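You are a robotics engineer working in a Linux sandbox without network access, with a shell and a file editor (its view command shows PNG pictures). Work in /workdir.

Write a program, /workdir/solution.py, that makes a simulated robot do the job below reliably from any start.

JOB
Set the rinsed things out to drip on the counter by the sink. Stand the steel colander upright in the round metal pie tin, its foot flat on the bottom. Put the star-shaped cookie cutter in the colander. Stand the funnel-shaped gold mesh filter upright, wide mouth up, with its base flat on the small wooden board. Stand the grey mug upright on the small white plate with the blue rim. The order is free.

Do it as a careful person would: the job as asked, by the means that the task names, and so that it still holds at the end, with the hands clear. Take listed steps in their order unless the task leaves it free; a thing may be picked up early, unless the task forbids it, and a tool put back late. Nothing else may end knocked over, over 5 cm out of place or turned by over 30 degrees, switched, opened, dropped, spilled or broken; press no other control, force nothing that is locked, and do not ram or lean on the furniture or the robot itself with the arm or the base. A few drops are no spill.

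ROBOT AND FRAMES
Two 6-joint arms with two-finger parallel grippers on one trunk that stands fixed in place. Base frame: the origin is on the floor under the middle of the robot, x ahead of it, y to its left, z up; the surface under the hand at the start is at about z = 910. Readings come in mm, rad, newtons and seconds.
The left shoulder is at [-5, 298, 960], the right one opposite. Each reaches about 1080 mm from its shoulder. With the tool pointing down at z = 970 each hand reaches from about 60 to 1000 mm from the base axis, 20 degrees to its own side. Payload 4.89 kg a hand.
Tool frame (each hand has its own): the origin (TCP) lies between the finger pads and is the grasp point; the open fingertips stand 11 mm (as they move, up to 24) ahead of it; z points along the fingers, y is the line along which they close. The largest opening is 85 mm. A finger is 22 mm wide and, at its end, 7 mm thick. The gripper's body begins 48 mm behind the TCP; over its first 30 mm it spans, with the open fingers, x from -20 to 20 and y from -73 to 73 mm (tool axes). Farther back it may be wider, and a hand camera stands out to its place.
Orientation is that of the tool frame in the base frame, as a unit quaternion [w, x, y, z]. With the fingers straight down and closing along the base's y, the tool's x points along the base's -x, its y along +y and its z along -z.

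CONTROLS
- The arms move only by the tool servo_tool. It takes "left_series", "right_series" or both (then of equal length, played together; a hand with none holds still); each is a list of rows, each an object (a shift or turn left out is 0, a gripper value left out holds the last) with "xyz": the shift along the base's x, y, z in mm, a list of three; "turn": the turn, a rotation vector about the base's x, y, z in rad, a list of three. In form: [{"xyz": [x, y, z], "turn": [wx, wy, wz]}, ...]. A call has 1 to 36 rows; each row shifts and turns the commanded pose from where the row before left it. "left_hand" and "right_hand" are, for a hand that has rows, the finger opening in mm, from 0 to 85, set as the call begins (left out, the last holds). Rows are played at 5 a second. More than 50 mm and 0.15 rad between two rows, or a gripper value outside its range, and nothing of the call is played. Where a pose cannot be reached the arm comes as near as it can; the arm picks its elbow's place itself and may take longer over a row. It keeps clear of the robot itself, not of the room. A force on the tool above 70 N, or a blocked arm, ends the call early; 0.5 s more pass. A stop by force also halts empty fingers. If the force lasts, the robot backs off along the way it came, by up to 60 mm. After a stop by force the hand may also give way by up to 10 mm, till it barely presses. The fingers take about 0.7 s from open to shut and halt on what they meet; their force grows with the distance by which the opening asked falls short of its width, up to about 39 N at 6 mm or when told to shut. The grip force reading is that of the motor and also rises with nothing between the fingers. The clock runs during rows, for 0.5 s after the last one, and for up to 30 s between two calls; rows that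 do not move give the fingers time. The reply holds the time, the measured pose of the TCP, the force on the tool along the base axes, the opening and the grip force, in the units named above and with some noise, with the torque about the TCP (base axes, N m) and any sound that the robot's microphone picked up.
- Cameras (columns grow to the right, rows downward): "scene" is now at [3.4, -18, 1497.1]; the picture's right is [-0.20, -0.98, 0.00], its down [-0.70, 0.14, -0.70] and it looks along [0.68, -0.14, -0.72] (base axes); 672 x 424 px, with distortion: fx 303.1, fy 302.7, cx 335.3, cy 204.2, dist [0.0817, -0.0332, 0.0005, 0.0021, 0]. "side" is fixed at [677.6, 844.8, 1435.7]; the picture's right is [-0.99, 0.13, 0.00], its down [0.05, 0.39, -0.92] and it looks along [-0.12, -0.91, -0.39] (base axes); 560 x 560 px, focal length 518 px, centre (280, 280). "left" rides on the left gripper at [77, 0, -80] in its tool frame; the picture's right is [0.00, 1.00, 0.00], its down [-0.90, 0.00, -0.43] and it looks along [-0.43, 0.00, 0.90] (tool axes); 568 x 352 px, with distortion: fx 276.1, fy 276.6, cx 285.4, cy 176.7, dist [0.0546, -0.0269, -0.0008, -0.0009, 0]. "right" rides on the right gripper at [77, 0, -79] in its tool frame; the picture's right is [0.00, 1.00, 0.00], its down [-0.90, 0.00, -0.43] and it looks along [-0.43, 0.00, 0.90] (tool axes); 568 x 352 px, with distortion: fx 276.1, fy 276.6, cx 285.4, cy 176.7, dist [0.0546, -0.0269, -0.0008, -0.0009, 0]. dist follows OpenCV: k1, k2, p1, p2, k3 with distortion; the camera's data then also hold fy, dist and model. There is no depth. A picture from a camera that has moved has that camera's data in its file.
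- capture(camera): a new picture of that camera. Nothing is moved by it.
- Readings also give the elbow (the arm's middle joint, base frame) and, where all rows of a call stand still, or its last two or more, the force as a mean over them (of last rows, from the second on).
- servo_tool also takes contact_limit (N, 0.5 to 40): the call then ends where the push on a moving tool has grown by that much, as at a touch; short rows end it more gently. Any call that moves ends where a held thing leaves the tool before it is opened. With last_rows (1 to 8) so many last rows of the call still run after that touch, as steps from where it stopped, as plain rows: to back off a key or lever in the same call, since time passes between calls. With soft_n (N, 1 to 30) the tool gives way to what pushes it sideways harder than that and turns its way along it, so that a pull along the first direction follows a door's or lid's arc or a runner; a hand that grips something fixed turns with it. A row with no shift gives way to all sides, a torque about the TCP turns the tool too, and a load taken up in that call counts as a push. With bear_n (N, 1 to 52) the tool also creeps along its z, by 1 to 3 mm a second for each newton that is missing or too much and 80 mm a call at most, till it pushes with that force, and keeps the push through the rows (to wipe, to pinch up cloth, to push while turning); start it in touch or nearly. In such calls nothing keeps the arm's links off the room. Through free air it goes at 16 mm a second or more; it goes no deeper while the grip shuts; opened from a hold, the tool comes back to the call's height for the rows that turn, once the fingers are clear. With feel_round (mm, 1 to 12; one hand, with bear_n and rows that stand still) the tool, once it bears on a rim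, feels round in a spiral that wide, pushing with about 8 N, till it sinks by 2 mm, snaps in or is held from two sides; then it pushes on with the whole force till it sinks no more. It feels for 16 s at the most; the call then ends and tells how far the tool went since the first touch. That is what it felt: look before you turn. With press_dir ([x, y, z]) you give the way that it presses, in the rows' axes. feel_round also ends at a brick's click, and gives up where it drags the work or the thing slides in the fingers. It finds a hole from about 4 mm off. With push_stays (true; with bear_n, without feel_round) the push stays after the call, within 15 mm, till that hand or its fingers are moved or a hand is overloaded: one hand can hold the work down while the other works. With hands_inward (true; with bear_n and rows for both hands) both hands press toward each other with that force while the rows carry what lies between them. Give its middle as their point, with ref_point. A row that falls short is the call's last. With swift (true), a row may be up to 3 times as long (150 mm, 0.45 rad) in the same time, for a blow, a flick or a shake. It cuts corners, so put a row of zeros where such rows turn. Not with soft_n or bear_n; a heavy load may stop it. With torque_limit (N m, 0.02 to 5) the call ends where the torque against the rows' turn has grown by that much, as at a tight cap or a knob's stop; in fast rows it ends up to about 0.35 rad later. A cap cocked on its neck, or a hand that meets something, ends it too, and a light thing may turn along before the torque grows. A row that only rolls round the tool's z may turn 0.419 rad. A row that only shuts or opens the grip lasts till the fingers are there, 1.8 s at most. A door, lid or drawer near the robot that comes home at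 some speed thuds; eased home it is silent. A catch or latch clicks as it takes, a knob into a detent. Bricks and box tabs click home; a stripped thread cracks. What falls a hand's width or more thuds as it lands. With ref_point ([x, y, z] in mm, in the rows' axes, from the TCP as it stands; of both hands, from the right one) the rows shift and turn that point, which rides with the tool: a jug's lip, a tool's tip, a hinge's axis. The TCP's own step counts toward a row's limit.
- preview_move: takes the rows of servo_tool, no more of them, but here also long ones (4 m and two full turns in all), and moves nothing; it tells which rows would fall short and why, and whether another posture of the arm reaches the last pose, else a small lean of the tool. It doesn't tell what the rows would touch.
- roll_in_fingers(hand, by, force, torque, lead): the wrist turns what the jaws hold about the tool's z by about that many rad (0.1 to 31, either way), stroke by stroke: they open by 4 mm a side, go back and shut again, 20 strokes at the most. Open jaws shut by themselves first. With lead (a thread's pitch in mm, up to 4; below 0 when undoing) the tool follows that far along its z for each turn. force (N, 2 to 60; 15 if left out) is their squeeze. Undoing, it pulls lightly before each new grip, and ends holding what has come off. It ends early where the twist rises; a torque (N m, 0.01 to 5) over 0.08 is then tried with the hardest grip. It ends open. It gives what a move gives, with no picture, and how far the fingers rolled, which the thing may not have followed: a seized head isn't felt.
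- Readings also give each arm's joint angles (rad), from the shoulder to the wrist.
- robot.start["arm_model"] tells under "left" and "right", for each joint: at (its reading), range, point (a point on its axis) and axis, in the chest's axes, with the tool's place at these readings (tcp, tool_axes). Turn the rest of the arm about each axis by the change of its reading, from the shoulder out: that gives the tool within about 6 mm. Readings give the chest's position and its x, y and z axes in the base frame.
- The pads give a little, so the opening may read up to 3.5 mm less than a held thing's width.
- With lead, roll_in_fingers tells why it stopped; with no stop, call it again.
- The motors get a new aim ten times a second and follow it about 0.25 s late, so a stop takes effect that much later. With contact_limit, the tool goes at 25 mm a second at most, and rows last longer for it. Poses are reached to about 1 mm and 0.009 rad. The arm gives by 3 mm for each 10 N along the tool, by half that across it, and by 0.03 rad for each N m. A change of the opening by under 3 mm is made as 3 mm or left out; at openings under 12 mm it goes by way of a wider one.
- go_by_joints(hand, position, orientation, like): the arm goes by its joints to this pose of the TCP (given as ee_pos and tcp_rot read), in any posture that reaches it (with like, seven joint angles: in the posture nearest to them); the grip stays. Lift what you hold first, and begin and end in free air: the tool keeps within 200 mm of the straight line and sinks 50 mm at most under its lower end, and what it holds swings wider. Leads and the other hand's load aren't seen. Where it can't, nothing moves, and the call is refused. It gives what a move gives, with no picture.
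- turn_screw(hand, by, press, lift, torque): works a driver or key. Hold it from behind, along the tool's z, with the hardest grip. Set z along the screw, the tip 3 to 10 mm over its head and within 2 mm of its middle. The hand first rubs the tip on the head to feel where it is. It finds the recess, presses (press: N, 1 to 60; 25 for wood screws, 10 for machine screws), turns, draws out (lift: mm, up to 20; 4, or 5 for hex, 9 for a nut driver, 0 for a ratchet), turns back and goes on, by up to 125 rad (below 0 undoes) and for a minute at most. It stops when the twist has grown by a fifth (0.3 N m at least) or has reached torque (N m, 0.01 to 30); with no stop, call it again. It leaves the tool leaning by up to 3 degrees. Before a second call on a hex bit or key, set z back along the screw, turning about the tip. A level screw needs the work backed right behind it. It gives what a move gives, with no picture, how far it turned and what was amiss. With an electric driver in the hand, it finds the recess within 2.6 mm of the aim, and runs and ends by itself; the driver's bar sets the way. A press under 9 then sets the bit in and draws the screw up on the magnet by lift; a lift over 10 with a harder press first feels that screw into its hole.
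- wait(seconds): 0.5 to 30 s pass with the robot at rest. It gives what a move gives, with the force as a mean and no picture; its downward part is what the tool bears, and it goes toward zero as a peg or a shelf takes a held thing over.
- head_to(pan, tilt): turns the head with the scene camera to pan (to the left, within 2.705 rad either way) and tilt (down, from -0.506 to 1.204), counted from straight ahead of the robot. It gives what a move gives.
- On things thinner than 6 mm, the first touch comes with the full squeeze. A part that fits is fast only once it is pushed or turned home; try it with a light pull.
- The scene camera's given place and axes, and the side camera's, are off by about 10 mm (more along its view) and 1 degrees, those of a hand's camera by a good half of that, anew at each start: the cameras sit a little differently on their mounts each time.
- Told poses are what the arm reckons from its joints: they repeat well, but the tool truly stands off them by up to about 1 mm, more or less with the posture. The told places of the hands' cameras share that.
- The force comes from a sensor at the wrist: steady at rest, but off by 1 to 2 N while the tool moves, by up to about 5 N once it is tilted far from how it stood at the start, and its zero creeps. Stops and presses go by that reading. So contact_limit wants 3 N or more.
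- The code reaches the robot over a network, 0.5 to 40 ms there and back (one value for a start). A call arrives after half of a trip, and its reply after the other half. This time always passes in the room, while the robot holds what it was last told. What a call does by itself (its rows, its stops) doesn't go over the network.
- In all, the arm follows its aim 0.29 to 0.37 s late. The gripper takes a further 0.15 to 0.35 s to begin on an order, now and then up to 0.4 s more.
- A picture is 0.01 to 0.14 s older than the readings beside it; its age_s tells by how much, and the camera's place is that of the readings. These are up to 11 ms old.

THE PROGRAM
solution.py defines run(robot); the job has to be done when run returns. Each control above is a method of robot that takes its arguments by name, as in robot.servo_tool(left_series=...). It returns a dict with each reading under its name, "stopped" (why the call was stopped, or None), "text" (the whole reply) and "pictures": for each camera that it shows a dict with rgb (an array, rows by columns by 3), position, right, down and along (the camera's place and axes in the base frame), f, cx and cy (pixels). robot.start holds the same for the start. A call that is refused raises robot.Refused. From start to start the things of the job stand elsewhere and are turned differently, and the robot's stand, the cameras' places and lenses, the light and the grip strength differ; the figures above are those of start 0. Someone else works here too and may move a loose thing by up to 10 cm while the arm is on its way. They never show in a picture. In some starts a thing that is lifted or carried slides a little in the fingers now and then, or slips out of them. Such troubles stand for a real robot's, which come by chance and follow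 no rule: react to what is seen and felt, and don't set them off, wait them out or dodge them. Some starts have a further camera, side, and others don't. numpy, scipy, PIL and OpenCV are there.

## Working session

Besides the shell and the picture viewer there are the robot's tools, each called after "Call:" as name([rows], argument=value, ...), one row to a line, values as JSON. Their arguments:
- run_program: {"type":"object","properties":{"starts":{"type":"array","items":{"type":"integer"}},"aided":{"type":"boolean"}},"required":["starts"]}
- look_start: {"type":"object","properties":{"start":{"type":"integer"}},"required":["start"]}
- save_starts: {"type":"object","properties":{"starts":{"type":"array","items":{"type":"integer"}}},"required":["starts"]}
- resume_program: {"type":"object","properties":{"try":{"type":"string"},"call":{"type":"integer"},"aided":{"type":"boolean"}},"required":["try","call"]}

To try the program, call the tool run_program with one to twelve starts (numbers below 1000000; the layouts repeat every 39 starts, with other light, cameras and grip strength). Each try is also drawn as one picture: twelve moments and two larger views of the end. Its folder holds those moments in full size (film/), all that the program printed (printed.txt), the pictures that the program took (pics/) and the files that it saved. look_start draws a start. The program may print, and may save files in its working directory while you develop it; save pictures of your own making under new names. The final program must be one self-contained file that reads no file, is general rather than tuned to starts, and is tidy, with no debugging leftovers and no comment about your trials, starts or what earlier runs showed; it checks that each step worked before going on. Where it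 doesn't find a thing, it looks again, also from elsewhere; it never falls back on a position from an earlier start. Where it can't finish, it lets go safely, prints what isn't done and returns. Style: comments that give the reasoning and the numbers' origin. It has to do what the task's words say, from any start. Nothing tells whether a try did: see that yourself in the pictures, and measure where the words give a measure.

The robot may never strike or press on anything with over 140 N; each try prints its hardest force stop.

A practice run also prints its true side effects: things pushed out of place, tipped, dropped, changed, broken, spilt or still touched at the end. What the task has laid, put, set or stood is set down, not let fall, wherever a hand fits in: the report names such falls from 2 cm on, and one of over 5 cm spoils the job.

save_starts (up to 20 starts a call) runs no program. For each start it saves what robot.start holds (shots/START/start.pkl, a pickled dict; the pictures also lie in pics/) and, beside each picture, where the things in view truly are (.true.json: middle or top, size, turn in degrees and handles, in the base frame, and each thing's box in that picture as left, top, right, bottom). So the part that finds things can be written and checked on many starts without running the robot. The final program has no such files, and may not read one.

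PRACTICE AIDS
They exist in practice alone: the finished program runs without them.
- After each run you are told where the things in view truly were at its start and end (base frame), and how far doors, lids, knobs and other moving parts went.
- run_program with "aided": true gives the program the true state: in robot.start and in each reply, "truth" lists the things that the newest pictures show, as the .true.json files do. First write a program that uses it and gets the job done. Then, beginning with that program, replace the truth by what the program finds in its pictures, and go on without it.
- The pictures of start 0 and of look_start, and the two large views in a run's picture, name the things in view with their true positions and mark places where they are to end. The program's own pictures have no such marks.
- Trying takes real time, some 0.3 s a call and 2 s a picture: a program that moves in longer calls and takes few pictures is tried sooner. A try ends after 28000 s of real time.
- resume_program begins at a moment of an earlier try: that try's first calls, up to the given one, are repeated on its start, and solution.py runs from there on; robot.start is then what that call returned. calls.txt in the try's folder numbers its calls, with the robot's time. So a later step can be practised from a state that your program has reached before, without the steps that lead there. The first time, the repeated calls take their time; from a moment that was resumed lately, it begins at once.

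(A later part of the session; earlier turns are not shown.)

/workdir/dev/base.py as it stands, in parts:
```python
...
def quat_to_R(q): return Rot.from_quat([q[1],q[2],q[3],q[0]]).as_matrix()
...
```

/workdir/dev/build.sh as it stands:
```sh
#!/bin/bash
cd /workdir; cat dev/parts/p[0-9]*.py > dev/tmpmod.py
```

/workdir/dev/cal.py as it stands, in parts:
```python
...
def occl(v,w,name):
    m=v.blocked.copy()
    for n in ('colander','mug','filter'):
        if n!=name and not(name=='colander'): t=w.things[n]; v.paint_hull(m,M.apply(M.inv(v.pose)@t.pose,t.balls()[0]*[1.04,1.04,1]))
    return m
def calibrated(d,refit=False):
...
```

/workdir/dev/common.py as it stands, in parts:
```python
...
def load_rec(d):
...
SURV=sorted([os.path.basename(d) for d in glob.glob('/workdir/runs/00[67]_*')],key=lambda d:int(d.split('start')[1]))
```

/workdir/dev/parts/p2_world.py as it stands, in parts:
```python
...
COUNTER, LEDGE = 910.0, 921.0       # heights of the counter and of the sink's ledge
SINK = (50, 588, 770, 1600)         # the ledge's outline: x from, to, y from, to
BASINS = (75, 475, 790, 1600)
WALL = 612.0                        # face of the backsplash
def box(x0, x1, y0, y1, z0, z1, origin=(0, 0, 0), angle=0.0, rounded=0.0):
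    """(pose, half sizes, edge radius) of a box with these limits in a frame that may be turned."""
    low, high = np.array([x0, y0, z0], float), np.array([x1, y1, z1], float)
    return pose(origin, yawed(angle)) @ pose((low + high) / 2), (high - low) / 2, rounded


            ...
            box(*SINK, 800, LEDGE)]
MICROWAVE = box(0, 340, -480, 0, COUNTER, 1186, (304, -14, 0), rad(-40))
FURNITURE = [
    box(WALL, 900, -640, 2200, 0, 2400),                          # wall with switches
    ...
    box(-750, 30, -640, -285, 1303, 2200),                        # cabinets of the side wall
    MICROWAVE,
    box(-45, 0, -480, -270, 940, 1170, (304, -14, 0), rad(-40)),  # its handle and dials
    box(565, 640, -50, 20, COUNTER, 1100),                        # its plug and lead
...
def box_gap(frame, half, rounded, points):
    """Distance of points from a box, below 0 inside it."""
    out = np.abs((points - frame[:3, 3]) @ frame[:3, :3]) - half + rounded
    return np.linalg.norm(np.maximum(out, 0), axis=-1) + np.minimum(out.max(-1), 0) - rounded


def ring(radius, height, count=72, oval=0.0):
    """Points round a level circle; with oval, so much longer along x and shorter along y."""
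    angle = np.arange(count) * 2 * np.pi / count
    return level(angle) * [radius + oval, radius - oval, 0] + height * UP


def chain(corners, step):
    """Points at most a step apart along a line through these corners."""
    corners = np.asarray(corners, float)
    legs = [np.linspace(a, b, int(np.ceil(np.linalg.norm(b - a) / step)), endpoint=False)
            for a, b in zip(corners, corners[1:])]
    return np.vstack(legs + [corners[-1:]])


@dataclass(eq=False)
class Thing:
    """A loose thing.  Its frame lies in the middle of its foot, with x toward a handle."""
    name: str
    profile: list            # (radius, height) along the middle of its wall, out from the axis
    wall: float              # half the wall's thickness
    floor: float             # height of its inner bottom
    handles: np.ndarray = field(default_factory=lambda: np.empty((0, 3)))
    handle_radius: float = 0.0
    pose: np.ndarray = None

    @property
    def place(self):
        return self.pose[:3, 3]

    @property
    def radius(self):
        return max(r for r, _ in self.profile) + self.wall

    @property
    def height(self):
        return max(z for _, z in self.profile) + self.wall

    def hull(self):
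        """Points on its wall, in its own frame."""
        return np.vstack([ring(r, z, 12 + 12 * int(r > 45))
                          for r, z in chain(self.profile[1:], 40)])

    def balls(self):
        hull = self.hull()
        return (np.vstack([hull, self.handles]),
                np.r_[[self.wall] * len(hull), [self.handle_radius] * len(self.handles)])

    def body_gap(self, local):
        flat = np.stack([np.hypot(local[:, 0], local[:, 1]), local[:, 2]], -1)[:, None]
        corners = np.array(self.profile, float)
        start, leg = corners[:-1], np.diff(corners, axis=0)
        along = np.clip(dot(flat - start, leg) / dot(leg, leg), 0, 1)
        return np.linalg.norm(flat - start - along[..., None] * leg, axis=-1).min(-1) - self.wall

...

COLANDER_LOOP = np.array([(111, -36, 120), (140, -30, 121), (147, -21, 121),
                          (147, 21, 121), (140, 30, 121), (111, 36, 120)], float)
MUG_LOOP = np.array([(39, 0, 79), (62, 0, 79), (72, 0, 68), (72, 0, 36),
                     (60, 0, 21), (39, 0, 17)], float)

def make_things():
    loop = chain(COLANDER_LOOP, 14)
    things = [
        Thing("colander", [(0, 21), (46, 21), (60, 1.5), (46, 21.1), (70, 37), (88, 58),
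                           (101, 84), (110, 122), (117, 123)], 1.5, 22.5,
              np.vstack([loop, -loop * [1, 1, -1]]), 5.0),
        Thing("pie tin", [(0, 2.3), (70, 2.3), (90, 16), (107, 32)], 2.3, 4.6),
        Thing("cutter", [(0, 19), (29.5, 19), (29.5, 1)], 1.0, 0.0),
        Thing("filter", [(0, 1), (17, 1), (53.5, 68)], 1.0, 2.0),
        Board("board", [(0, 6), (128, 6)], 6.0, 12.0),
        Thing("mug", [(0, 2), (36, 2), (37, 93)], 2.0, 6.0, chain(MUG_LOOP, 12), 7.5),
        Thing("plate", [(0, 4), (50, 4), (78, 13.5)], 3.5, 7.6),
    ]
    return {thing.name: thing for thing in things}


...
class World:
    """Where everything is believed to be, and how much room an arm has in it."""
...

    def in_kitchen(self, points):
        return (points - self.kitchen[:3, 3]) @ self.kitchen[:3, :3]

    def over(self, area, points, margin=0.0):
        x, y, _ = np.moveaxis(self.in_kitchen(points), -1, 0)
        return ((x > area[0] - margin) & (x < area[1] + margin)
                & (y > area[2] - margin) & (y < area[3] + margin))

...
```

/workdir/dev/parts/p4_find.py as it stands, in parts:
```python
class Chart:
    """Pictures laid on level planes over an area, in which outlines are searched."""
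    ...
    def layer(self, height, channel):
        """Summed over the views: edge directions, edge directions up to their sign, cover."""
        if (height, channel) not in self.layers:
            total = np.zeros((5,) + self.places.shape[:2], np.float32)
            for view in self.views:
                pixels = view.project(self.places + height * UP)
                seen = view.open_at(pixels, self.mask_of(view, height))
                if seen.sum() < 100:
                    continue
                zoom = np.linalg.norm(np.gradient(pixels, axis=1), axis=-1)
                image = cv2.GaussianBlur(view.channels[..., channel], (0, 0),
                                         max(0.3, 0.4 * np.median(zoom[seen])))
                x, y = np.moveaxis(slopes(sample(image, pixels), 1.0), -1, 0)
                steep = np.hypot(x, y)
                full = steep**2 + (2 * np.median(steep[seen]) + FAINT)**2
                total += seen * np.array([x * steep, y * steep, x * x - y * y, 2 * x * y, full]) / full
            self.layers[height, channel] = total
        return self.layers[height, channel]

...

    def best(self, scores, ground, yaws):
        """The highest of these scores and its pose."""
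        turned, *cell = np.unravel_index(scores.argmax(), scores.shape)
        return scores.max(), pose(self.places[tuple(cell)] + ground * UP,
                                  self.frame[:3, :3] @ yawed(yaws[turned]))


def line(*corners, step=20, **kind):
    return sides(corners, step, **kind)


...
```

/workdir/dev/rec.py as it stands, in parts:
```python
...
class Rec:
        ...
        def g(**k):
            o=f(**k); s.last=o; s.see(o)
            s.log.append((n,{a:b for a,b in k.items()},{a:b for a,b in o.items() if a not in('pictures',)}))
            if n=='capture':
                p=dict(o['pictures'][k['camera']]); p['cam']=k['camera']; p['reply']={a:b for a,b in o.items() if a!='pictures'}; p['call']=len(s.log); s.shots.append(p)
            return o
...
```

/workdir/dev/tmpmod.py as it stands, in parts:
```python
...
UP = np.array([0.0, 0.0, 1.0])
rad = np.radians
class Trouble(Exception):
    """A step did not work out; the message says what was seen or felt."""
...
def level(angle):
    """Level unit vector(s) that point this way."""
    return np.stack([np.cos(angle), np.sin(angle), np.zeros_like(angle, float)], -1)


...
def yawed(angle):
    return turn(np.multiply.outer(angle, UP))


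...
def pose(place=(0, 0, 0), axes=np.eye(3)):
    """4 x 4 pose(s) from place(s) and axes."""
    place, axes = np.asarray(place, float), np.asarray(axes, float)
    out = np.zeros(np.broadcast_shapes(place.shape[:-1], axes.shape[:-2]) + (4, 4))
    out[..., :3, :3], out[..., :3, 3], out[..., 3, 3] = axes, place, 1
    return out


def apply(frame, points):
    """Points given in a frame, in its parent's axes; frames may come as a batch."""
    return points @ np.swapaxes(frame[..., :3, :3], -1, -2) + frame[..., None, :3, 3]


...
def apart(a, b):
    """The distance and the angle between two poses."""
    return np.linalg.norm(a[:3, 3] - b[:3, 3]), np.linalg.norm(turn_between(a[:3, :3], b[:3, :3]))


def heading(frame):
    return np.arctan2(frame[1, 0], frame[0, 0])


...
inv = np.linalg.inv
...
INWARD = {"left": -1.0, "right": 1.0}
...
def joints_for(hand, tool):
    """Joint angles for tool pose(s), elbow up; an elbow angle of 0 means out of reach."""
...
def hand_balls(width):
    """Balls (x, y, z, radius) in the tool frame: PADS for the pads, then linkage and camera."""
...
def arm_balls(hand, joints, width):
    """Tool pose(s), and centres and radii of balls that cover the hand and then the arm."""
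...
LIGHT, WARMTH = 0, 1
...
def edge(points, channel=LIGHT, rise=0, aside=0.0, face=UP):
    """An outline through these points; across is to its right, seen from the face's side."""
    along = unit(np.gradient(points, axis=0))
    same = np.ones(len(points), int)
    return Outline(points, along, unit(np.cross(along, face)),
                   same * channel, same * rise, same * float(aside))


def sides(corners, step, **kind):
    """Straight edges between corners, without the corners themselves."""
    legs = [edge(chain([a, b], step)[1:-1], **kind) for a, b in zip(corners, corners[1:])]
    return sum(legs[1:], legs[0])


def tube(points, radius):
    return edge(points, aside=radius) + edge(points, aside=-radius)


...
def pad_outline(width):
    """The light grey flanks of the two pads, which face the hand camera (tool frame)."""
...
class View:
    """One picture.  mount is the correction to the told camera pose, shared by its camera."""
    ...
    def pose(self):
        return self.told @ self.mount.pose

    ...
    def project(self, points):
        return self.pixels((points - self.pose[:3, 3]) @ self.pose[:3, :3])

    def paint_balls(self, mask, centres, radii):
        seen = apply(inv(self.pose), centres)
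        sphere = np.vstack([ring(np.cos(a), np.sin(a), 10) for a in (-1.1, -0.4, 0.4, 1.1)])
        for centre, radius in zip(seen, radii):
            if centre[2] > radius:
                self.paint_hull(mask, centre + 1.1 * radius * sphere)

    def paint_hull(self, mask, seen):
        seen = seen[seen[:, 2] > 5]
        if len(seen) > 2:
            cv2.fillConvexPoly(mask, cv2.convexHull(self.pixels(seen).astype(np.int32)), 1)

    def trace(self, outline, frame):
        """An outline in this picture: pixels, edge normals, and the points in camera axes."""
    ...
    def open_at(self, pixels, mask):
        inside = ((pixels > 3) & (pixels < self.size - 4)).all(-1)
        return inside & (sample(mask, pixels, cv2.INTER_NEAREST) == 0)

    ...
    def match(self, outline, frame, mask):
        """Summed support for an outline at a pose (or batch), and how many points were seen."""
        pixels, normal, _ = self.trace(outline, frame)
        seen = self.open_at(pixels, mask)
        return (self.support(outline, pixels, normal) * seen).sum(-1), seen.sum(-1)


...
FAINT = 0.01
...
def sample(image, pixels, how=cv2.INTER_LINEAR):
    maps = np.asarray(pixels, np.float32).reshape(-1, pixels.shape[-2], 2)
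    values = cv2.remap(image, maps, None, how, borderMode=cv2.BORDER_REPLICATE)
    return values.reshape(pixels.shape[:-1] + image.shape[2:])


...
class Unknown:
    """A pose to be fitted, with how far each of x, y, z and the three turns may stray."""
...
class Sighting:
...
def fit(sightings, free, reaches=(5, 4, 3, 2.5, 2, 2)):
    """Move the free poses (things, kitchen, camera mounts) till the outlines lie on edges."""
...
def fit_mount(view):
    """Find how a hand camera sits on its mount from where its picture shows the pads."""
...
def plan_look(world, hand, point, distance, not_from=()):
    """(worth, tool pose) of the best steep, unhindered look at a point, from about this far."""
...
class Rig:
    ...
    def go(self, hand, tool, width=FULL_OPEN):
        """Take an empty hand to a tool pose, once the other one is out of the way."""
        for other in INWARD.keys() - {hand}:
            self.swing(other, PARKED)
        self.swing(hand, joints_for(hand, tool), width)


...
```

```bash
cd /workdir; python - <<'EOF'
def sub(p,a,b):
    s=open(p).read(); assert s.count(a)>=1,(p,a); open(p,'w').write(s.replace(a,b))
p='dev/parts/p4_find.py'; s=open(p).read(); a=s.index('def line('); 
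s=s[:a]+'''def line(start, end, rise, step=20):
    return sides([start, end], step, rise=rise)


def star(height):
    radii = np.where(np.arange(11) % 2, 14.0, 29.5)
    return level(np.arange(11) * np.pi / 5) * radii[:, None] + height * UP


# Edges as they lie in pictures averaged in each frame; rise tells which side is lighter.
KITCHEN_OUTLINE = sum([
    line((1, 0, 909), (1, 1500, 909), -1, 50),         # dark seam along the counter's front
    line((7, 0, 909), (7, 1500, 909), 1, 50),
    line((-220, 2, 915), (-10, 2, 915), -1),           # the same round the corner
    line((50, 800, 915), (50, 1500, 915), 1, 30),      # outside of the sink
    line((80, 764, 923), (560, 764, 923), -1),
    line((93, 820, 915), (93, 1160, 915), -1),         # first basin
    line((100, 809, 917), (455, 809, 917), 1),
    line((458, 820, 911), (458, 1160, 911), 1),
    line((100, 1154, 911), (455, 1154, 911), -1),
    line((100, 1206, 923), (455, 1206, 923), 1),       # second basin
    line((605, 0, 915), (605, 700, 915), 1, 30),       # foot of the backsplash
    line((101, -222, 924), (299, -24, 924), 1, 12),    # front of the microwave
], edge(ring(39.4, 735, 24) + [275.4, 982, 0], rise=1))   # drain
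BOARD_TOP = np.array([(1, 1, 1), (-1, 1, 1), (-1, -1, 1), (1, -1, 1), (1, 1, 1)]) * [61, 121, 8]
OUTLINES = {
    "colander": edge(ring(112.5, 120), rise=1) + edge(ring(119.3, 124.5)),
    "mug": edge(ring(35.2, 95, 36), rise=1) + edge(ring(40, 94.5, 36)),
    "filter": edge(ring(56, 67.5, 48), WARMTH, -1) + edge(ring(54.6, 69, 48)),
    "plate": edge(ring(84.2, 15.5, 48), WARMTH, 1) + edge(ring(77.7, 13.5, 48), WARMTH, -1),
    "pie tin": edge(ring(110, 31)),
    "board": sides(BOARD_TOP, 10, channel=WARMTH, rise=-1),
    "cutter": sides(star(20.5), 4) + sides(star(0.5), 6) + edge(ring(32, 5, 20), rise=1),
}
# Outlines that are not round are tried in these yaws; handles are looked for afterwards.
YAWS = {"board": rad(np.arange(0, 180, 4)), "cutter": rad(np.arange(0, 72, 8))}
_loop = chain(COLANDER_LOOP, 4)[3:-3]
HANDLES = {"colander": tube(_loop, 2.0) + tube(_loop * [-1, 1, 1], 2.0),
           "mug": tube(chain(MUG_LOOP, 4)[2:-2], 5.7)}


'''
s=s.replace('''                full = steep**2 + (2 * np.median(steep[seen]) + FAINT)**2
                total += seen * np.array([x * steep, y * steep, x * x - y * y, 2 * x * y, full]) / full
''','''                full = steep**2 + (2 * np.median(steep[seen]) + FAINT)**2
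                trust = seen * np.minimum(zoom / 1.5, 1)**2       # far pictures count less
                total += np.array([x * steep, y * steep, x * x - y * y, 2 * x * y, full]) * trust / full
''')
open(p,'w').write(s)
p='dev/parts/p2_world.py'
sub(p,"MICROWAVE = box(0, 340, -480, 0, COUNTER, 1186, (304, -14, 0), rad(-40))\n","")
sub(p,"    MICROWAVE,\n","    box(-5, 340, -480, 8, COUNTER, 1186, (304, -14, 0), rad(-45)),  # microwave\n")
sub(p,"(304, -14, 0), rad(-40)),  # its handle","(304, -14, 0), rad(-45)),  # its handle")
sub(p,'''[(111, -36, 120), (140, -30, 121), (147, -21, 121),
                          (147, 21, 121), (140, 30, 121), (111, 36, 120)]''','''[(111, -36, 120), (140, -31, 121), (147.5, -22, 121),
                          (147.5, 22, 121), (140, 31, 121), (111, 36, 120)]''')
sub(p,'''[(39, 0, 79), (62, 0, 79), (72, 0, 68), (72, 0, 36),
                     (60, 0, 21), (39, 0, 17)]''','''[(39, 0, 79), (60, 0, 79), (70, 0, 68), (70, 0, 38),
                     (58, 0, 23), (39, 0, 20)]''')
sub(p,"(101, 84), (110, 122), (117, 123)]","(101, 84), (112, 121), (118.5, 123.5)]")
sub(p,"(90, 16), (107, 32)]","(90, 16), (108, 31.5)]")
sub(p,"(17, 1), (53.5, 68)]","(17, 1), (54.5, 68)]")
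sub(p,"(36, 2), (37, 93)]","(36, 2), (37.7, 93)]")
sub(p,"(50, 4), (78, 13.5)]","(50, 4), (84, 13.5)]")
EOF
bash dev/build.sh
cat > dev/parts/p7_eyes.py <<'EOF'
# ---------------------------------------------------------------- looking

# Spots (kitchen frame) whose pictures, from 300 mm, cover the counter and the sink's ledge.
SURVEY = [(520, 860), (470, 540), (170, 600), (170, 200), (440, 170)]
WORK_AREA = (10, 600, -120, 1000)
# How far a fitted pose may stray (x, y, z, turns): a camera on its mount, as the task tells
# it, and a thing that stands on a known level.
ON_MOUNT, STANDING = (3, 3, 7, .011, .011, .011), (6, 6, 0.5, 0, 0, .15)


class Eyes:
    """Keeps the world's poses up to date from the hand cameras."""

    def __init__(self, rig, world):
        self.rig, self.world = rig, world
        self.mounts = {hand: Unknown(np.eye(4), ON_MOUNT) for hand in INWARD}
        self.pads = []       # sightings of the pads, which tie each camera to its fingers

    def snap(self, hand):
        """A new picture, with the robot's own parts masked out."""
        view = View(self.rig.picture(hand), self.mounts[hand],
                    self.rig.tool(hand), self.rig.width(hand))
        self.mask_robot(view, hand)
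        return view

    def mask_robot(self, view, hand):
        fingers, mask = hand_balls(view.width), 0 * view.blocked
        fingers = fingers[fingers[:, 0] < 40]
        view.paint_balls(mask, apply(view.tool, fingers[:, :3]), fingers[:, 3])
        for other in INWARD.keys() - {hand}:
            view.paint_balls(mask, *arm_balls(other, *self.world.arms[other])[1:])
        view.blocked = cv2.dilate(mask, np.ones((5, 5)))

    def mask(self, view, height, but=()):
        """What hides a level in a view: the robot, and the things that stand higher."""
        mask = view.blocked.copy()
        for thing in self.world.known():
            points = apply(thing.pose, thing.balls()[0] * [1.06, 1.06, 1.02])
            if thing not in but and points[:, 2].max() > height + 2:
                points[:, 2] = np.maximum(points[:, 2], height)
                view.paint_hull(mask, apply(inv(view.pose), points))
        return mask

    def find_kitchen(self):
        """Place the kitchen before any arm moves, since the wall cabinet hangs at hand height."""
        views = [self.snap(hand) for hand in INWARD]
        for view, hand in zip(views, INWARD):
            fit_mount(view)
            self.pads.append(Sighting(view, Unknown(view.tool), pad_outline(view.width),
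                                      0 * view.blocked))
            self.mask_robot(view, hand)
        yaws, total = rad(np.arange(-10, 11, 2)), 0
        for view in views + [View(self.rig.picture("scene"), Unknown(np.eye(4)))]:
            chart = Chart([view], self.mask, np.eye(4), (0, 1200, -1500, 1200), 5.0)
            # The cameras disagree by up to 15 mm.
            total = total + ndimage.maximum_filter(chart.search(KITCHEN_OUTLINE, 0, yaws), (1, 7, 7))
        score, self.world.kitchen = chart.best(ndimage.gaussian_filter(total, (0.7, 1.5, 1.5)), 0, yaws)
        self.score = score
        self.adjust(views, (16, 12, 10, 8, 6, 5, 4))
        return views

    def adjust(self, views, reaches):
        """Fit the kitchen, the things found so far and the cameras' mounts to all pictures."""
        kitchen = Unknown(self.world.kitchen, (15, 15, 0, 0, 0, .03))
        things = {thing: Unknown(thing.pose, STANDING) for thing in self.world.known()}
        sightings = [Sighting(view, kitchen, KITCHEN_OUTLINE, self.mask(view, COUNTER))
                     for view in views]
        for thing, unknown in things.items():
            sightings += self.sightings(thing, unknown, views)
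        fit(sightings + self.pads, [kitchen, *things.values(), *self.mounts.values()], reaches)
        self.world.kitchen = kitchen.pose
        for thing, unknown in things.items():
            thing.pose = unknown.pose

    def sightings(self, thing, unknown, views, outline=None):
        outline = outline or OUTLINES[thing.name]
        top = apply(unknown.pose, outline.points)[:, 2].mean()
        but = [thing, self.world.holder(thing, unknown.pose[:3, 3])]
        return [Sighting(view, unknown, outline, self.mask(view, top, but)) for view in views]

    def search(self, thing, views, area):
        """The likeliest upright poses of a thing in an area of the kitchen: one for each level."""
        world, outline, poses = self.world, OUTLINES[thing.name], []
        yaws = YAWS.get(thing.name, [0.0])
        for holder, ground, within in world.levels(thing):
            limits = np.c_[area, within]
            limits = np.r_[limits[0].max(), limits[1].min(), limits[2].max(), limits[3].min()]
            if (limits[::2] >= limits[1::2]).any():
                continue
            chart = Chart(views, lambda view, height: self.mask(view, height, [thing, holder]),
                          world.kitchen, limits + (thing.radius + 8) * np.array([-1, 1, -1, 1]))
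            allowed = world.over(limits, chart.places) & world.free_for(thing, chart.places, holder)
            poses.append(chart.best(np.where(allowed, chart.search(outline, ground, yaws), -1),
                                    ground, yaws))
        return poses

    def look_at(self, point, distance, hands=tuple(INWARD), not_from=()):
        options = {hand: plan_look(self.world, hand, point, distance, not_from) for hand in hands}
        hand = max(options, key=lambda hand: options[hand][0])
        if not np.isfinite(options[hand][0]):
            raise Trouble("no hand can get a view")
        self.rig.go(hand, options[hand][1])
        return self.snap(hand)


EOF
python - <<'EOF'
def sub(p,a,b):
    s=open(p).read(); assert s.count(a)>=1,(p,a); open(p,'w').write(s.replace(a,b))
p='/workdir/dev/parts/p2_world.py'
sub(p,'''    def in_kitchen(self, points):''','''    def known(self):
        return [thing for thing in self.things.values() if thing.pose is not None]

    def holder(self, thing, place):
        """What a thing at this place stands in or on, if not on the worktop."""
        under = [other for other in self.holders(thing) if other.covers(place)]
        return max(under, key=lambda other: other.place[2] + other.floor, default=None)

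    def holders(self, thing):
        return [self.things[name] for name in HOLDERS.get(thing.name, ())
                if self.things[name].pose is not None]

    def levels(self, thing):
        """(holder, height, area of the kitchen) for all that a thing may stand on."""
        found = [(None, COUNTER, (0, WALL, -640, SINK[2])), (None, LEDGE, SINK)]
        for other in self.holders(thing):
            x, y, _ = self.in_kitchen(other.place)
            found.append((other, other.place[2] + other.floor,
                          np.array([x, x, y, y]) + other.radius * np.array([-1, 1, -1, 1])))
        return found

    def free_for(self, thing, places, holder):
        """Where the middle of a thing can be: on its holder, or beside the other things."""
        if holder:
            return holder.covers(places)
        free = ~self.over(BASINS, places, -20)
        for other in self.known():
            if other is not thing and thing not in self.holders(other):
                free &= ~other.covers(places, other.foot)
        return free

    def in_kitchen(self, points):''')
sub(p,'''    def hull(self):
        """Points on its wall''','''    @property
    def foot(self):
        return self.profile[2 if self.name == "colander" else 1][0]

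    def covers(self, places, radius=None):
        """Whether places lie over the thing, or within this radius of its axis."""
        return np.linalg.norm((places - self.place)[..., :2], axis=-1) < (radius or self.radius)

    def hull(self):
        """Points on its wall''')
sub(p,'''    def body_gap(self, local):
        return box_gap(''','''    def covers(self, places, radius=None):
        return (np.abs((places - self.place) @ self.pose[:3, :2]) < self.HALF[:2]).all(-1)

    def body_gap(self, local):
        return box_gap(''')
sub(p,'''@dataclass
class Load:''','''# What goes where, and what else a thing may come to stand on if it slips out of the fingers.
GOALS = {"cutter": "colander", "colander": "pie tin", "filter": "board", "mug": "plate"}
HOLDERS = {"cutter": ("colander", "pie tin", "board", "plate"), "colander": ("pie tin",),
           "filter": ("board", "plate"), "mug": ("plate",)}


@dataclass
class Load:''')
EOF
bash dev/build.sh; cat >> dev/cal.py <<'EOF'
class ReplayRig:
    def __init__(s,S,w): s.S=S; s.k=-1; s.w=w; s.state=S[0]['state']
    def picture(s,cam):
        s.k+=1; p=s.S[s.k]; assert p['cam']==cam,(p['cam'],cam); s.state=p['state']; s.w.arms={h:(M.joints_for(h,s.tool(h)),s.width(h)) for h in M.INWARD}; return p
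    def tool(s,h): return M.pose(s.state[h+'_ee_pos'],quat_to_R(s.state[h+'_tcp_rot']))
    def width(s,h): return min(85.,s.state[h+'_width'])
def judge(sg):
    out=[]
    for s in sg:
        a,b=s.view.match(s.outline,s.what.pose,s.mask); out.append((a,b))
    a,b=np.array(out).T; n=len(sg[0].outline.points); return (a/(b+.15*n)).max()
EOF
cat > dev/t_find.py <<'EOF'
from cal import *
for d in SURV[int(sys.argv[1])::2]:
    S,L=load_rec(d); s=int(d.split('start')[1]); W=world(s)
    w=M.World(); rig=ReplayRig(S,w); e=M.Eyes(rig,w); t0=time.time()
    V=e.find_kitchen(); k=lambda:'%s %.1f'%(M.apply(w.kitchen,np.array([[300,500,0.]]))[0,:2]-M.apply(W.kitchen,np.array([[300,500,0.]]))[0,:2],np.degrees(M.heading(w.kitchen)))
    out=[f'{s} k{e.score:.2f}',k()]
    V+=[e.snap(p['cam']) for p in S[3:]]; e.adjust(V,(8,6,5,4,3)); out.append(k()); o2=[]
    for n in M.OUTLINES:
        t=w.things[n]; sc,T=max(e.search(t,V,M.WORK_AREA),key=lambda c:c[0]); u=M.Unknown(T,M.STANDING); sg=e.sightings(t,u,V); M.fit(sg,[u]); j=judge(sg)
        ff=w.free_for; w.free_for=lambda th,pl,h: ff(th,pl,h)&(np.linalg.norm((pl-W.things[n].place)[...,:2],axis=-1)>max(25,t.radius*.6))
        s2,T2=max(e.search(t,V,M.WORK_AREA),key=lambda c:c[0]); w.free_for=ff; u2=M.Unknown(T2,M.STANDING); sg=e.sightings(t,u2,V); M.fit(sg,[u2]); j2=judge(sg)
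        t.pose=u.pose; o2.append(f'{n[:3]} {sc:.2f}/{s2:.2f} {j:.2f}/{j2:.2f}')
    e.adjust(V,(4,3,2.5,2,2)); out.append(k())
    out.append(' '.join(f'{n[:3]}{np.linalg.norm(t.place-W.things[n].place):.1f}' for n,t in w.things.items()))
    print(' | '.join(out),'%.0fs'%(time.time()-t0)); print('    ',' | '.join(o2),flush=True)
EOF
(python dev/t_find.py 0 > dev/o1.txt 2>&1 &  python dev/t_find.py 1 > dev/o2.txt 2>&1; wait); cat dev/o1.txt dev/o2.txt
```

```text
0 k0.66 | [0.8 1.7] 0.1 | [0.1 0.4] -0.1 | [0.1 0.4] -0.1 | col1.0 pie1.0 cut1.2 fil0.4 boa1.3 mug0.3 pla0.6 15s
     col 0.60/0.17 0.70/0.15 | mug 0.32/0.27 0.65/0.34 | fil 0.61/0.21 0.71/0.30 | pla 0.79/0.12 0.85/0.17 | pie 0.56/0.21 0.68/0.24 | boa 0.75/0.41 0.83/0.56 | cut 0.30/0.24 0.48/0.26
2 k0.45 | [1.9 4.3] 0.2 | [-0.6  0.6] -0.0 | [-0.6  0.7] 0.0 | col0.8 pie1.0 cut4.0 fil0.9 boa2.0 mug2.3 pla0.4 16s
     col 0.57/0.13 0.69/0.19 | mug 0.32/0.24 0.59/0.28 | fil 0.59/0.20 0.76/0.30 | pla 0.79/0.13 0.83/0.17 | pie 0.60/0.27 0.64/0.31 | boa 0.77/0.39 0.81/0.46 | cut 0.28/0.19 0.33/0.18
7 k0.64 | [ 1.9 -0.1] 0.2 | [ 1.3 -0.2] -0.1 | [ 1.2 -0.4] -0.1 | col1.1 pie1.4 cut1.1 fil0.8 boa1.2 mug1.7 pla2.0 17s
     col 0.58/0.14 0.66/0.18 | mug 0.34/0.27 0.70/0.24 | fil 0.53/0.22 0.69/0.33 | pla 0.74/0.08 0.83/0.17 | pie 0.58/0.22 0.59/0.30 | boa 0.74/0.39 0.74/0.51 | cut 0.23/0.19 0.35/0.41
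11 k0.63 | [0.1 3.1] -0.0 | [-0.3 -0.6] -0.0 | [-0.3 -0.4] 0.0 | col0.7 pie1.6 cut1.7 fil2.1 boa1.5 mug1.4 pla0.9 17s
     col 0.60/0.16 0.68/0.16 | mug 0.30/0.19 0.52/0.39 | fil 0.62/0.23 0.71/0.34 | pla 0.78/0.12 0.84/0.11 | pie 0.59/0.19 0.79/0.27 | boa 0.72/0.36 0.83/0.46 | cut 0.33/0.20 0.55/0.26
16 k0.65 | [1.5 4.2] 0.2 | [0.3 0.4] 0.1 | [0.4 0.2] 0.1 | col1.2 pie1.0 cut1.3 fil1.2 boa1.2 mug2.1 pla0.3 16s
     col 0.62/0.16 0.74/0.21 | mug 0.35/0.26 0.67/0.36 | fil 0.60/0.22 0.72/0.26 | pla 0.82/0.12 0.86/0.12 | pie 0.56/0.24 0.65/0.47 | boa 0.71/0.34 0.79/0.46 | cut 0.32/0.16 0.60/0.29
23 k0.58 | [1.5 4.7] 0.2 | [0.1 0.7] 0.0 | [-0.1  0.4] 0.0 | col1.2 pie1.1 cut0.7 fil1.4 boa0.9 mug1.7 pla0.4 16s
     col 0.57/0.15 0.67/0.11 | mug 0.31/0.24 0.55/0.51 | fil 0.62/0.26 0.75/0.30 | pla 0.72/0.11 0.86/0.13 | pie 0.63/0.21 0.69/0.23 | boa 0.72/0.35 0.83/0.43 | cut 0.34/0.19 0.57/0.21
1 k0.69 | [1.1 2.9] 0.1 | [-0.1  0.9] 0.0 | [-0.   0.7] 0.1 | col0.4 pie1.2 cut1.4 fil1.3 boa0.9 mug2.1 pla0.4 15s
     col 0.60/0.13 0.71/0.13 | mug 0.31/0.21 0.52/0.25 | fil 0.62/0.26 0.79/0.23 | pla 0.79/0.13 0.85/0.15 | pie 0.58/0.25 0.67/0.37 | boa 0.63/0.32 0.77/0.39 | cut 0.28/0.18 0.41/0.15
5 k0.52 | [1.2 3.5] -0.0 | [-1.4 -0.5] -0.1 | [-1.3 -0.5] -0.0 | col1.5 pie1.2 cut1.2 fil1.2 boa1.7 mug1.4 pla1.3 16s
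     col 0.60/0.16 0.67/0.27 | mug 0.31/0.26 0.54/0.29 | fil 0.58/0.29 0.74/0.35 | pla 0.69/0.10 0.85/0.11 | pie 0.55/0.21 0.64/0.30 | boa 0.76/0.36 0.80/0.35 | cut 0.25/0.19 0.38/0.14
9 k0.57 | [1.9 1.2] -0.3 | [ 0.8 -0.8] 0.2 | [ 0.8 -0.6] 0.2 | col0.6 pie1.1 cut3.2 fil1.3 boa1.4 mug0.5 pla0.6 18s
     col 0.63/0.12 0.73/0.12 | mug 0.27/0.23 0.52/0.29 | fil 0.66/0.21 0.72/0.29 | pla 0.80/0.14 0.84/0.13 | pie 0.62/0.22 0.70/0.29 | boa 0.76/0.44 0.79/0.46 | cut 0.33/0.21 0.53/0.15
14 k0.68 | [ 0.9 -0.1] -0.0 | [-0.3  0.9] -0.2 | [-0.3  0.8] -0.1 | col1.3 pie1.0 cut0.5 fil1.0 boa1.2 mug1.7 pla1.0 17s
     col 0.51/0.14 0.67/0.19 | mug 0.30/0.27 0.49/0.17 | fil 0.61/0.23 0.73/0.16 | pla 0.77/0.12 0.83/0.17 | pie 0.62/0.24 0.68/0.26 | boa 0.76/0.44 0.79/0.43 | cut 0.25/0.20 0.49/0.25
19 k0.65 | [1.9 4.2] 0.2 | [0.4 0.2] -0.1 | [-0.1 -0.1] -0.1 | col0.5 pie1.7 cut1.6 fil0.9 boa1.5 mug0.6 pla0.8 16s
     col 0.62/0.15 0.75/0.16 | mug 0.31/0.23 0.61/0.22 | fil 0.65/0.23 0.80/0.22 | pla 0.79/0.12 0.85/0.09 | pie 0.58/0.22 0.63/0.37 | boa 0.72/0.38 0.82/0.52 | cut 0.35/0.21 0.64/0.11
28 k0.57 | [-0.8  4. ] -0.2 | [-0.4  0.2] -0.0 | [-1.  -0.3] -0.1 | col0.9 pie0.8 cut3.1 fil1.0 boa1.7 mug0.4 pla1.0 15s
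     col 0.53/0.16 0.71/0.13 | mug 0.28/0.28 0.59/0.39 | fil 0.65/0.28 0.72/0.33 | pla 0.72/0.09 0.86/0.10 | pie 0.45/0.25 0.60/0.28 | boa 0.72/0.36 0.74/0.45 | cut 0.24/0.19 0.27/0.08
```

```bash
cd /workdir; python - <<'EOF'
def sub(p,a,b):
    s=open(p).read(); assert s.count(a)>=1,(p,a); open(p,'w').write(s.replace(a,b))
p='dev/parts/p4_find.py'
sub(p,'''    def best(self, scores, ground, yaws):
        """The highest of these scores and its pose."""
        turned, *cell = np.unravel_index(scores.argmax(), scores.shape)
        return scores.max(), pose(self.places[tuple(cell)] + ground * UP,
                                  self.frame[:3, :3] @ yawed(yaws[turned]))
''','''    def peaks(self, scores, ground, yaws, count=1):
        """(score, pose) of the highest peaks of these scores that lie 20 mm apart."""
        top = scores.max(0)
        cells = np.argwhere((top > 0) & (top == ndimage.maximum_filter(top, round(40 / self.step))))
        return [(top[i, j], pose(self.places[i, j] + ground * UP,
                                 self.frame[:3, :3] @ yawed(yaws[scores[:, i, j].argmax()])))
                for i, j in sorted(cells, key=lambda cell: -top[tuple(cell)])[:count]]


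def credit(sightings):
    """From 0 to 1: how well the pictures bear an outline out; near ones count more."""
    total, count = 0.0, 0.15 * len(sightings[0].outline.points)      # little seen, little credit
    for sighting in sightings:
        view, frame = sighting.view, sighting.what.pose
        support, seen = view.match(sighting.outline, frame, sighting.mask)
        trust = min(330 / apart(view.pose, frame)[0], 1)**4
        total, count = total + trust * support, count + trust * seen
    return total / count


def darkness(sightings):
    """How much darker the cutter's inside is than its surroundings, on three quarters of them."""
    best = 0.0
    for sighting in sightings:
        view, frame = sighting.view, sighting.what.pose
        inside, around = (view.project(apply(frame, points))
                          for points in (ring(6, 12, 12), ring(46, 4, 24)))
        seen = view.open_at(around, sighting.mask)
        if view.open_at(inside, sighting.mask).all() and seen.sum() > 12:
            light = view.channels[..., LIGHT]
            best = max(best, np.percentile(sample(light, around)[seen], 25)
                       - sample(light, inside).mean())
    return best
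''')
s=open(p).read(); a=s.index('OUTLINES = {'); b=s.index('# Outlines that are not round')
s=s[:a]+'''OUTLINES = {     # in the order of search: the plainest first, since what is found masks the rest
    "colander": edge(ring(112.5, 120), rise=1) + edge(ring(119.3, 124.5)),
    "plate": edge(ring(84.2, 15.5, 48), WARMTH, 1) + edge(ring(77.7, 13.5, 48), WARMTH, -1),
    "filter": edge(ring(56, 67.5, 48), WARMTH, -1) + edge(ring(54.6, 69, 48)),
    "pie tin": edge(ring(110, 31)),
    "board": sides(BOARD_TOP, 10, channel=WARMTH, rise=-1),
    "mug": edge(ring(35.2, 95, 36), rise=1) + edge(ring(40, 94.5, 36)),
    "cutter": sides(star(20.5), 4) + sides(star(0.5), 6) + edge(ring(32, 5, 40), rise=1),
}
'''+s[b:]
open(p,'w').write(s)
p='dev/parts/p7_eyes.py'
sub(p,"score, self.world.kitchen = chart.best(ndimage.gaussian_filter(total, (0.7, 1.5, 1.5)), 0, yaws)","score, self.world.kitchen = chart.peaks(ndimage.gaussian_filter(total, (0.7, 1.5, 1.5)), 0, yaws)[0]")
sub(p,'''            poses.append(chart.best(np.where(allowed, chart.search(outline, ground, yaws), -1),
                                    ground, yaws))
        return poses
''','''            poses += chart.peaks(allowed * chart.search(outline, ground, yaws), ground, yaws, 5)
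        return sorted(poses, key=lambda peak: -peak[0])[:6]
''')
EOF
bash dev/build.sh; cat > dev/t_find.py <<'EOF'
from cal import *
for d in SURV[int(sys.argv[1])::2]:
    S,L=load_rec(d); s=int(d.split('start')[1]); W=world(s)
    w=M.World(); rig=ReplayRig(S,w); e=M.Eyes(rig,w); t0=time.time()
    V=e.find_kitchen(); V+=[e.snap(p['cam']) for p in S[3:]]; e.adjust(V,(8,6,5,4,3)); o2=[]
    for n in M.OUTLINES:
        t=w.things[n]; C=[]
        for sc,T in e.search(t,V,M.WORK_AREA):
            u=M.Unknown(T,M.STANDING); sg=e.sightings(t,u,V); M.fit(sg,[u]); C.append((np.linalg.norm((u.pose-W.things[n].pose)[:3,3]),sc,M.credit(sg),M.darkness(sg),u.pose))
        good=[c for c in C if c[0]<7]; bad=[c for c in C if c[0]>=7]; g=max(good,key=lambda c:c[2]); t.pose=g[4]
        b=max(bad,key=lambda c:c[2]*(min(c[3]/.4,1) if n=='cutter' else 1)) if bad else (0,0,0,0)
        o2.append(f'{n[:3]} {g[1]:.2f}/{max([c[1] for c in bad]+[0]):.2f} {g[2]:.2f}/{b[2]:.2f}'+(f' dk{g[3]:.2f}/{b[3]:.2f}' if n=='cutter' else '')+(f'@{b[0]:.0f}' if n in('mug','cutter','board') else ''))
        if n in M.HANDLES:
            yaws=np.radians(np.arange(0,360 if n=='mug' else 180,3)); Ts=t.pose@M.pose(np.zeros(3),M.yawed(yaws)); tot=0
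            for sgt in e.sightings(t,M.Unknown(t.pose),V,M.HANDLES[n]):
                v=sgt.view; m=sgt.mask.copy(); v.paint_hull(m,M.apply(M.inv(v.pose)@t.pose,M.ring(t.radius+1,t.height,24)))
                tot=tot+v.match(sgt.outline,Ts,m)[0]*min(330/M.apart(v.pose,t.pose)[0],1)**4
            tot/=len(sgt.outline.points); per=2*np.pi if n=='mug' else np.pi
            err=(M.heading(t.pose)+yaws-M.heading(W.things[n].pose)+per/2)%per-per/2
            o2[-1]+=f' H{np.degrees(err[tot.argmax()]):.0f} {tot[np.abs(err)<.2].max():.2f}/{tot[np.abs(err)>.35].max():.2f}'
    print(s,' | '.join(o2),'%.0fs'%(time.time()-t0),flush=True)
EOF
(python dev/t_find.py 0 > dev/o1.txt 2>&1 &  python dev/t_find.py 1 > dev/o2.txt 2>&1; wait); cat dev/o1.txt dev/o2.txt
```

```text
0 col 0.60/0.17 0.70/0.14 H-1 0.34/0.06 | pla 0.77/0.12 0.88/0.10 | fil 0.61/0.27 0.67/0.26 | pie 0.56/0.21 0.67/0.23 | boa 0.75/0.35 0.82/0.30@87 | mug 0.32/0.27 0.65/0.24@978 H-1 0.39/0.27 | cut 0.35/0.24 0.48/0.05 dk1.26/0.12@559 10s
2 col 0.57/0.13 0.68/0.12 H-0 0.55/0.08 | pla 0.79/0.12 0.88/0.12 | fil 0.59/0.19 0.68/0.23 | pie 0.60/0.27 0.66/0.26 | boa 0.77/0.34 0.81/0.31@84 | mug 0.32/0.24 0.59/0.20@329 H-1 0.29/0.13 | cut 0.34/0.21 0.38/0.15 dk1.23/0.39@738 9s
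7 col 0.58/0.14 0.66/0.11 H1 0.26/0.09 | pla 0.74/0.08 0.86/0.09 | fil 0.53/0.27 0.68/0.28 | pie 0.58/0.22 0.65/0.28 | boa 0.74/0.39 0.77/0.45@85 | mug 0.34/0.27 0.70/0.26@916 H1 0.32/0.29 | cut 0.28/0.18 0.33/0.10 dk1.33/0.10@111 12s
11 col 0.60/0.16 0.63/0.19 H1 0.41/0.13 | pla 0.78/0.11 0.88/0.10 | fil 0.62/0.23 0.67/0.24 | pie 0.59/0.19 0.69/0.25 | boa 0.72/0.32 0.83/0.31@86 | mug 0.30/0.19 0.52/0.32@392 H0 0.25/0.14 | cut 0.36/0.20 0.53/0.13 dk1.23/0.47@636 12s
16 col 0.62/0.16 0.71/0.13 H-0 0.30/0.09 | pla 0.79/0.12 0.89/0.13 | fil 0.60/0.22 0.65/0.25 | pie 0.56/0.24 0.67/0.27 | boa 0.71/0.33 0.80/0.39@113 | mug 0.35/0.26 0.67/0.20@390 H-0 0.34/0.32 | cut 0.38/0.18 0.61/0.10 dk1.21/0.34@96 11s
23 col 0.57/0.15 0.66/0.14 H-1 0.31/0.13 | pla 0.72/0.09 0.87/0.08 | fil 0.62/0.31 0.69/0.29 | pie 0.63/0.20 0.71/0.28 | boa 0.72/0.32 0.84/0.32@86 | mug 0.31/0.24 0.55/0.19@574 H-1 0.26/0.22 | cut 0.40/0.22 0.56/0.14 dk1.27/0.80@833 11s
1 col 0.60/0.13 0.69/0.11 H-2 0.60/0.09 | pla 0.78/0.12 0.88/0.12 | fil 0.62/0.26 0.71/0.23 | pie 0.58/0.25 0.67/0.22 | boa 0.63/0.27 0.74/0.25@82 | mug 0.31/0.21 0.52/0.23@556 H-0 0.40/0.12 | cut 0.35/0.20 0.43/0.15 dk1.01/0.50@518 11s
5 col 0.60/0.16 0.68/0.16 H1 0.24/0.09 | pla 0.66/0.09 0.85/0.08 | fil 0.58/0.30 0.70/0.30 | pie 0.55/0.21 0.61/0.25 | boa 0.76/0.35 0.77/0.35@108 | mug 0.31/0.26 0.54/0.23@370 H-0 0.30/0.15 | cut 0.30/0.22 0.36/0.05 dk1.21/0.13@431 10s
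9 col 0.63/0.12 0.73/0.12 H1 0.25/0.10 | pla 0.80/0.14 0.88/0.13 | fil 0.66/0.21 0.65/0.26 | pie 0.62/0.22 0.66/0.23 | boa 0.76/0.35 0.77/0.29@85 | mug 0.27/0.23 0.52/0.22@377 H-0 0.47/0.18 | cut 0.38/0.24 0.50/0.14 dk1.27/0.60@651 12s
14 col 0.51/0.14 0.66/0.18 H0 0.15/0.08 | pla 0.77/0.12 0.87/0.14 | fil 0.61/0.23 0.72/0.22 | pie 0.62/0.23 0.67/0.21 | boa 0.76/0.36 0.82/0.31@86 | mug 0.30/0.27 0.49/0.20@854 H-1 0.41/0.15 | cut 0.31/0.22 0.45/0.04 dk1.38/0.00@173 11s
19 col 0.62/0.15 0.74/0.13 H0 0.25/0.09 | pla 0.74/0.12 0.87/0.09 | fil 0.65/0.23 0.76/0.26 | pie 0.58/0.22 0.62/0.21 | boa 0.72/0.38 0.80/0.31@84 | mug 0.31/0.23 0.61/0.22@823 H1 0.45/0.14 | cut 0.41/0.22 0.61/0.01 dk1.32/0.98@487 12s
28 col 0.53/0.16 0.68/0.23 H2 0.34/0.05 | pla 0.72/0.09 0.85/0.10 | fil 0.65/0.30 0.74/0.29 | pie 0.45/0.25 0.55/0.29 | boa 0.72/0.33 0.76/0.36@84 | mug 0.28/0.28 0.58/0.30@891 H2 0.60/0.16 | cut 0.31/0.21 0.32/0.11 dk1.21/0.38@378 11s
```

```bash
cd /workdir; cat > dev/t_h.py <<'EOF'
from cal import *
res={}
for d in SURV:
    w,V=calibrated(d); t=w.things['mug']; yaws=np.radians(np.arange(0,360,3)); Ts=t.pose@M.pose(np.zeros(3),M.yawed(yaws)); err=(yaws+np.pi)%(2*np.pi)-np.pi
    for nm,loop,r in (('loop',M.chain(M.MUG_LOOP,3)[2:-2],5.7),('top',M.chain(M.MUG_LOOP[:4],3)[2:-2],5.7),('top6',M.chain(M.MUG_LOOP[:4],3)[2:-2],6.5),('top5',M.chain(M.MUG_LOOP[:4],3)[2:-2],5),('loop5',M.chain(M.MUG_LOOP,3)[2:-2],5)):
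      for mode in ('any','sign','min','smin'):
        tot=0
        for v in V:
            m=occl(v,w,'mug'); v.paint_hull(m,M.apply(M.inv(v.pose)@t.pose,M.ring(t.radius+1,t.height,24))); F=[]
            for sgn in (1,-1):
                o=M.edge(loop,aside=sgn*r,rise=-sgn if mode in('sign','smin') else 0); px,n,_=v.trace(o,Ts); F.append(v.support(o,px,n)*v.open_at(px,m))
            sc=np.minimum(*F).mean(-1) if 'min' in mode else np.mean(F,(0,2))
            tot=tot+sc*min(330/M.apart(v.pose,t.pose)[0],1)**4
        res.setdefault((nm,mode),[]).append(tot[np.abs(err)<.2].max()-tot[np.abs(err)>.35].max())
for k,v in res.items(): print(k,np.round(np.array(v)*100),'%.3f'%np.mean(v))
EOF
python dev/t_h.py
```

```text
('loop', 'any') [17. 25. 17. 18. -4. 42. 19. 33. 10. 34. 21. 38.] 0.226
('loop', 'sign') [  4.  -9.   1. -16. -12.  37.  -8.   2. -10.  14.  -9.  11.] 0.005
('loop', 'min') [21. 13.  7. 11.  5. 35. 13. 21.  8. 13. 17. 37.] 0.167
('loop', 'smin') [ -2. -17.  -4. -13.  -5.  41. -13. -15. -20. -15. -16.   3.] -0.064
('top', 'any') [ 15.  12.  10.  14.   5.  36.  12.  32. -16.  17.  16.  34.] 0.156
('top', 'sign') [ 17.   9.  20.   6.  -8.  24.  14.  19. -18.  14.  -6.  17.] 0.091
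('top', 'min') [ 23.  11.  21.   8.  12.  30.   9.  17. -21.   7.  15.  27.] 0.131
('top', 'smin') [  7.   5.  16.   6.  -5.  21.  15.   5. -26.   1. -12.  -9.] 0.020
('top6', 'any') [ 6.  6. -6.  4.  0. 15. -3. 18. -9. 19. 10. 21.] 0.068
('top6', 'sign') [ 11.   9.  11.  10.   4.  17.   5.  14. -14.   9.  -5.  14.] 0.071
('top6', 'min') [ -7.  -3.  -3.  -8. -10.  -9.  -7.  17. -18.  10.  18.  15.] -0.005
('top6', 'smin') [ -1.  11.  11.  10.  -1.   7.   7.   3. -36. -21.  -6.   2.] -0.012
('top5', 'any') [ 4. 11. 18. 13.  7. 38.  9. 29. -8. 15.  9. 37.] 0.151
('top5', 'sign') [ 20.  13.  21.   5. -12.  23.  15.  14.  -3.  32.  -4.  14.] 0.116
('top5', 'min') [ 8.  9. 25.  5. 19. 44.  3. 17.  2. -0.  4. 33.] 0.140
('top5', 'smin') [ 13.   6.  18.   5.  -7.  24.  17.   3. -13.  16. -13.  -6.] 0.052
('loop5', 'any') [ 7. 20. 16. 20. -8. 34. 17. 34.  6. 27. 21. 45.] 0.200
('loop5', 'sign') [ 13.  -8.   2. -17. -15.  29.  -9.   3.  -3.  26. -13.   9.] 0.014
('loop5', 'min') [ 4. 11. 12. 13. -1. 28. 11. 25. 10. 11. 13. 39.] 0.147
('loop5', 'smin') [ 13. -16.  -2. -14.  -4.  32. -15. -14. -16.  -1. -19.   3.] -0.044
```

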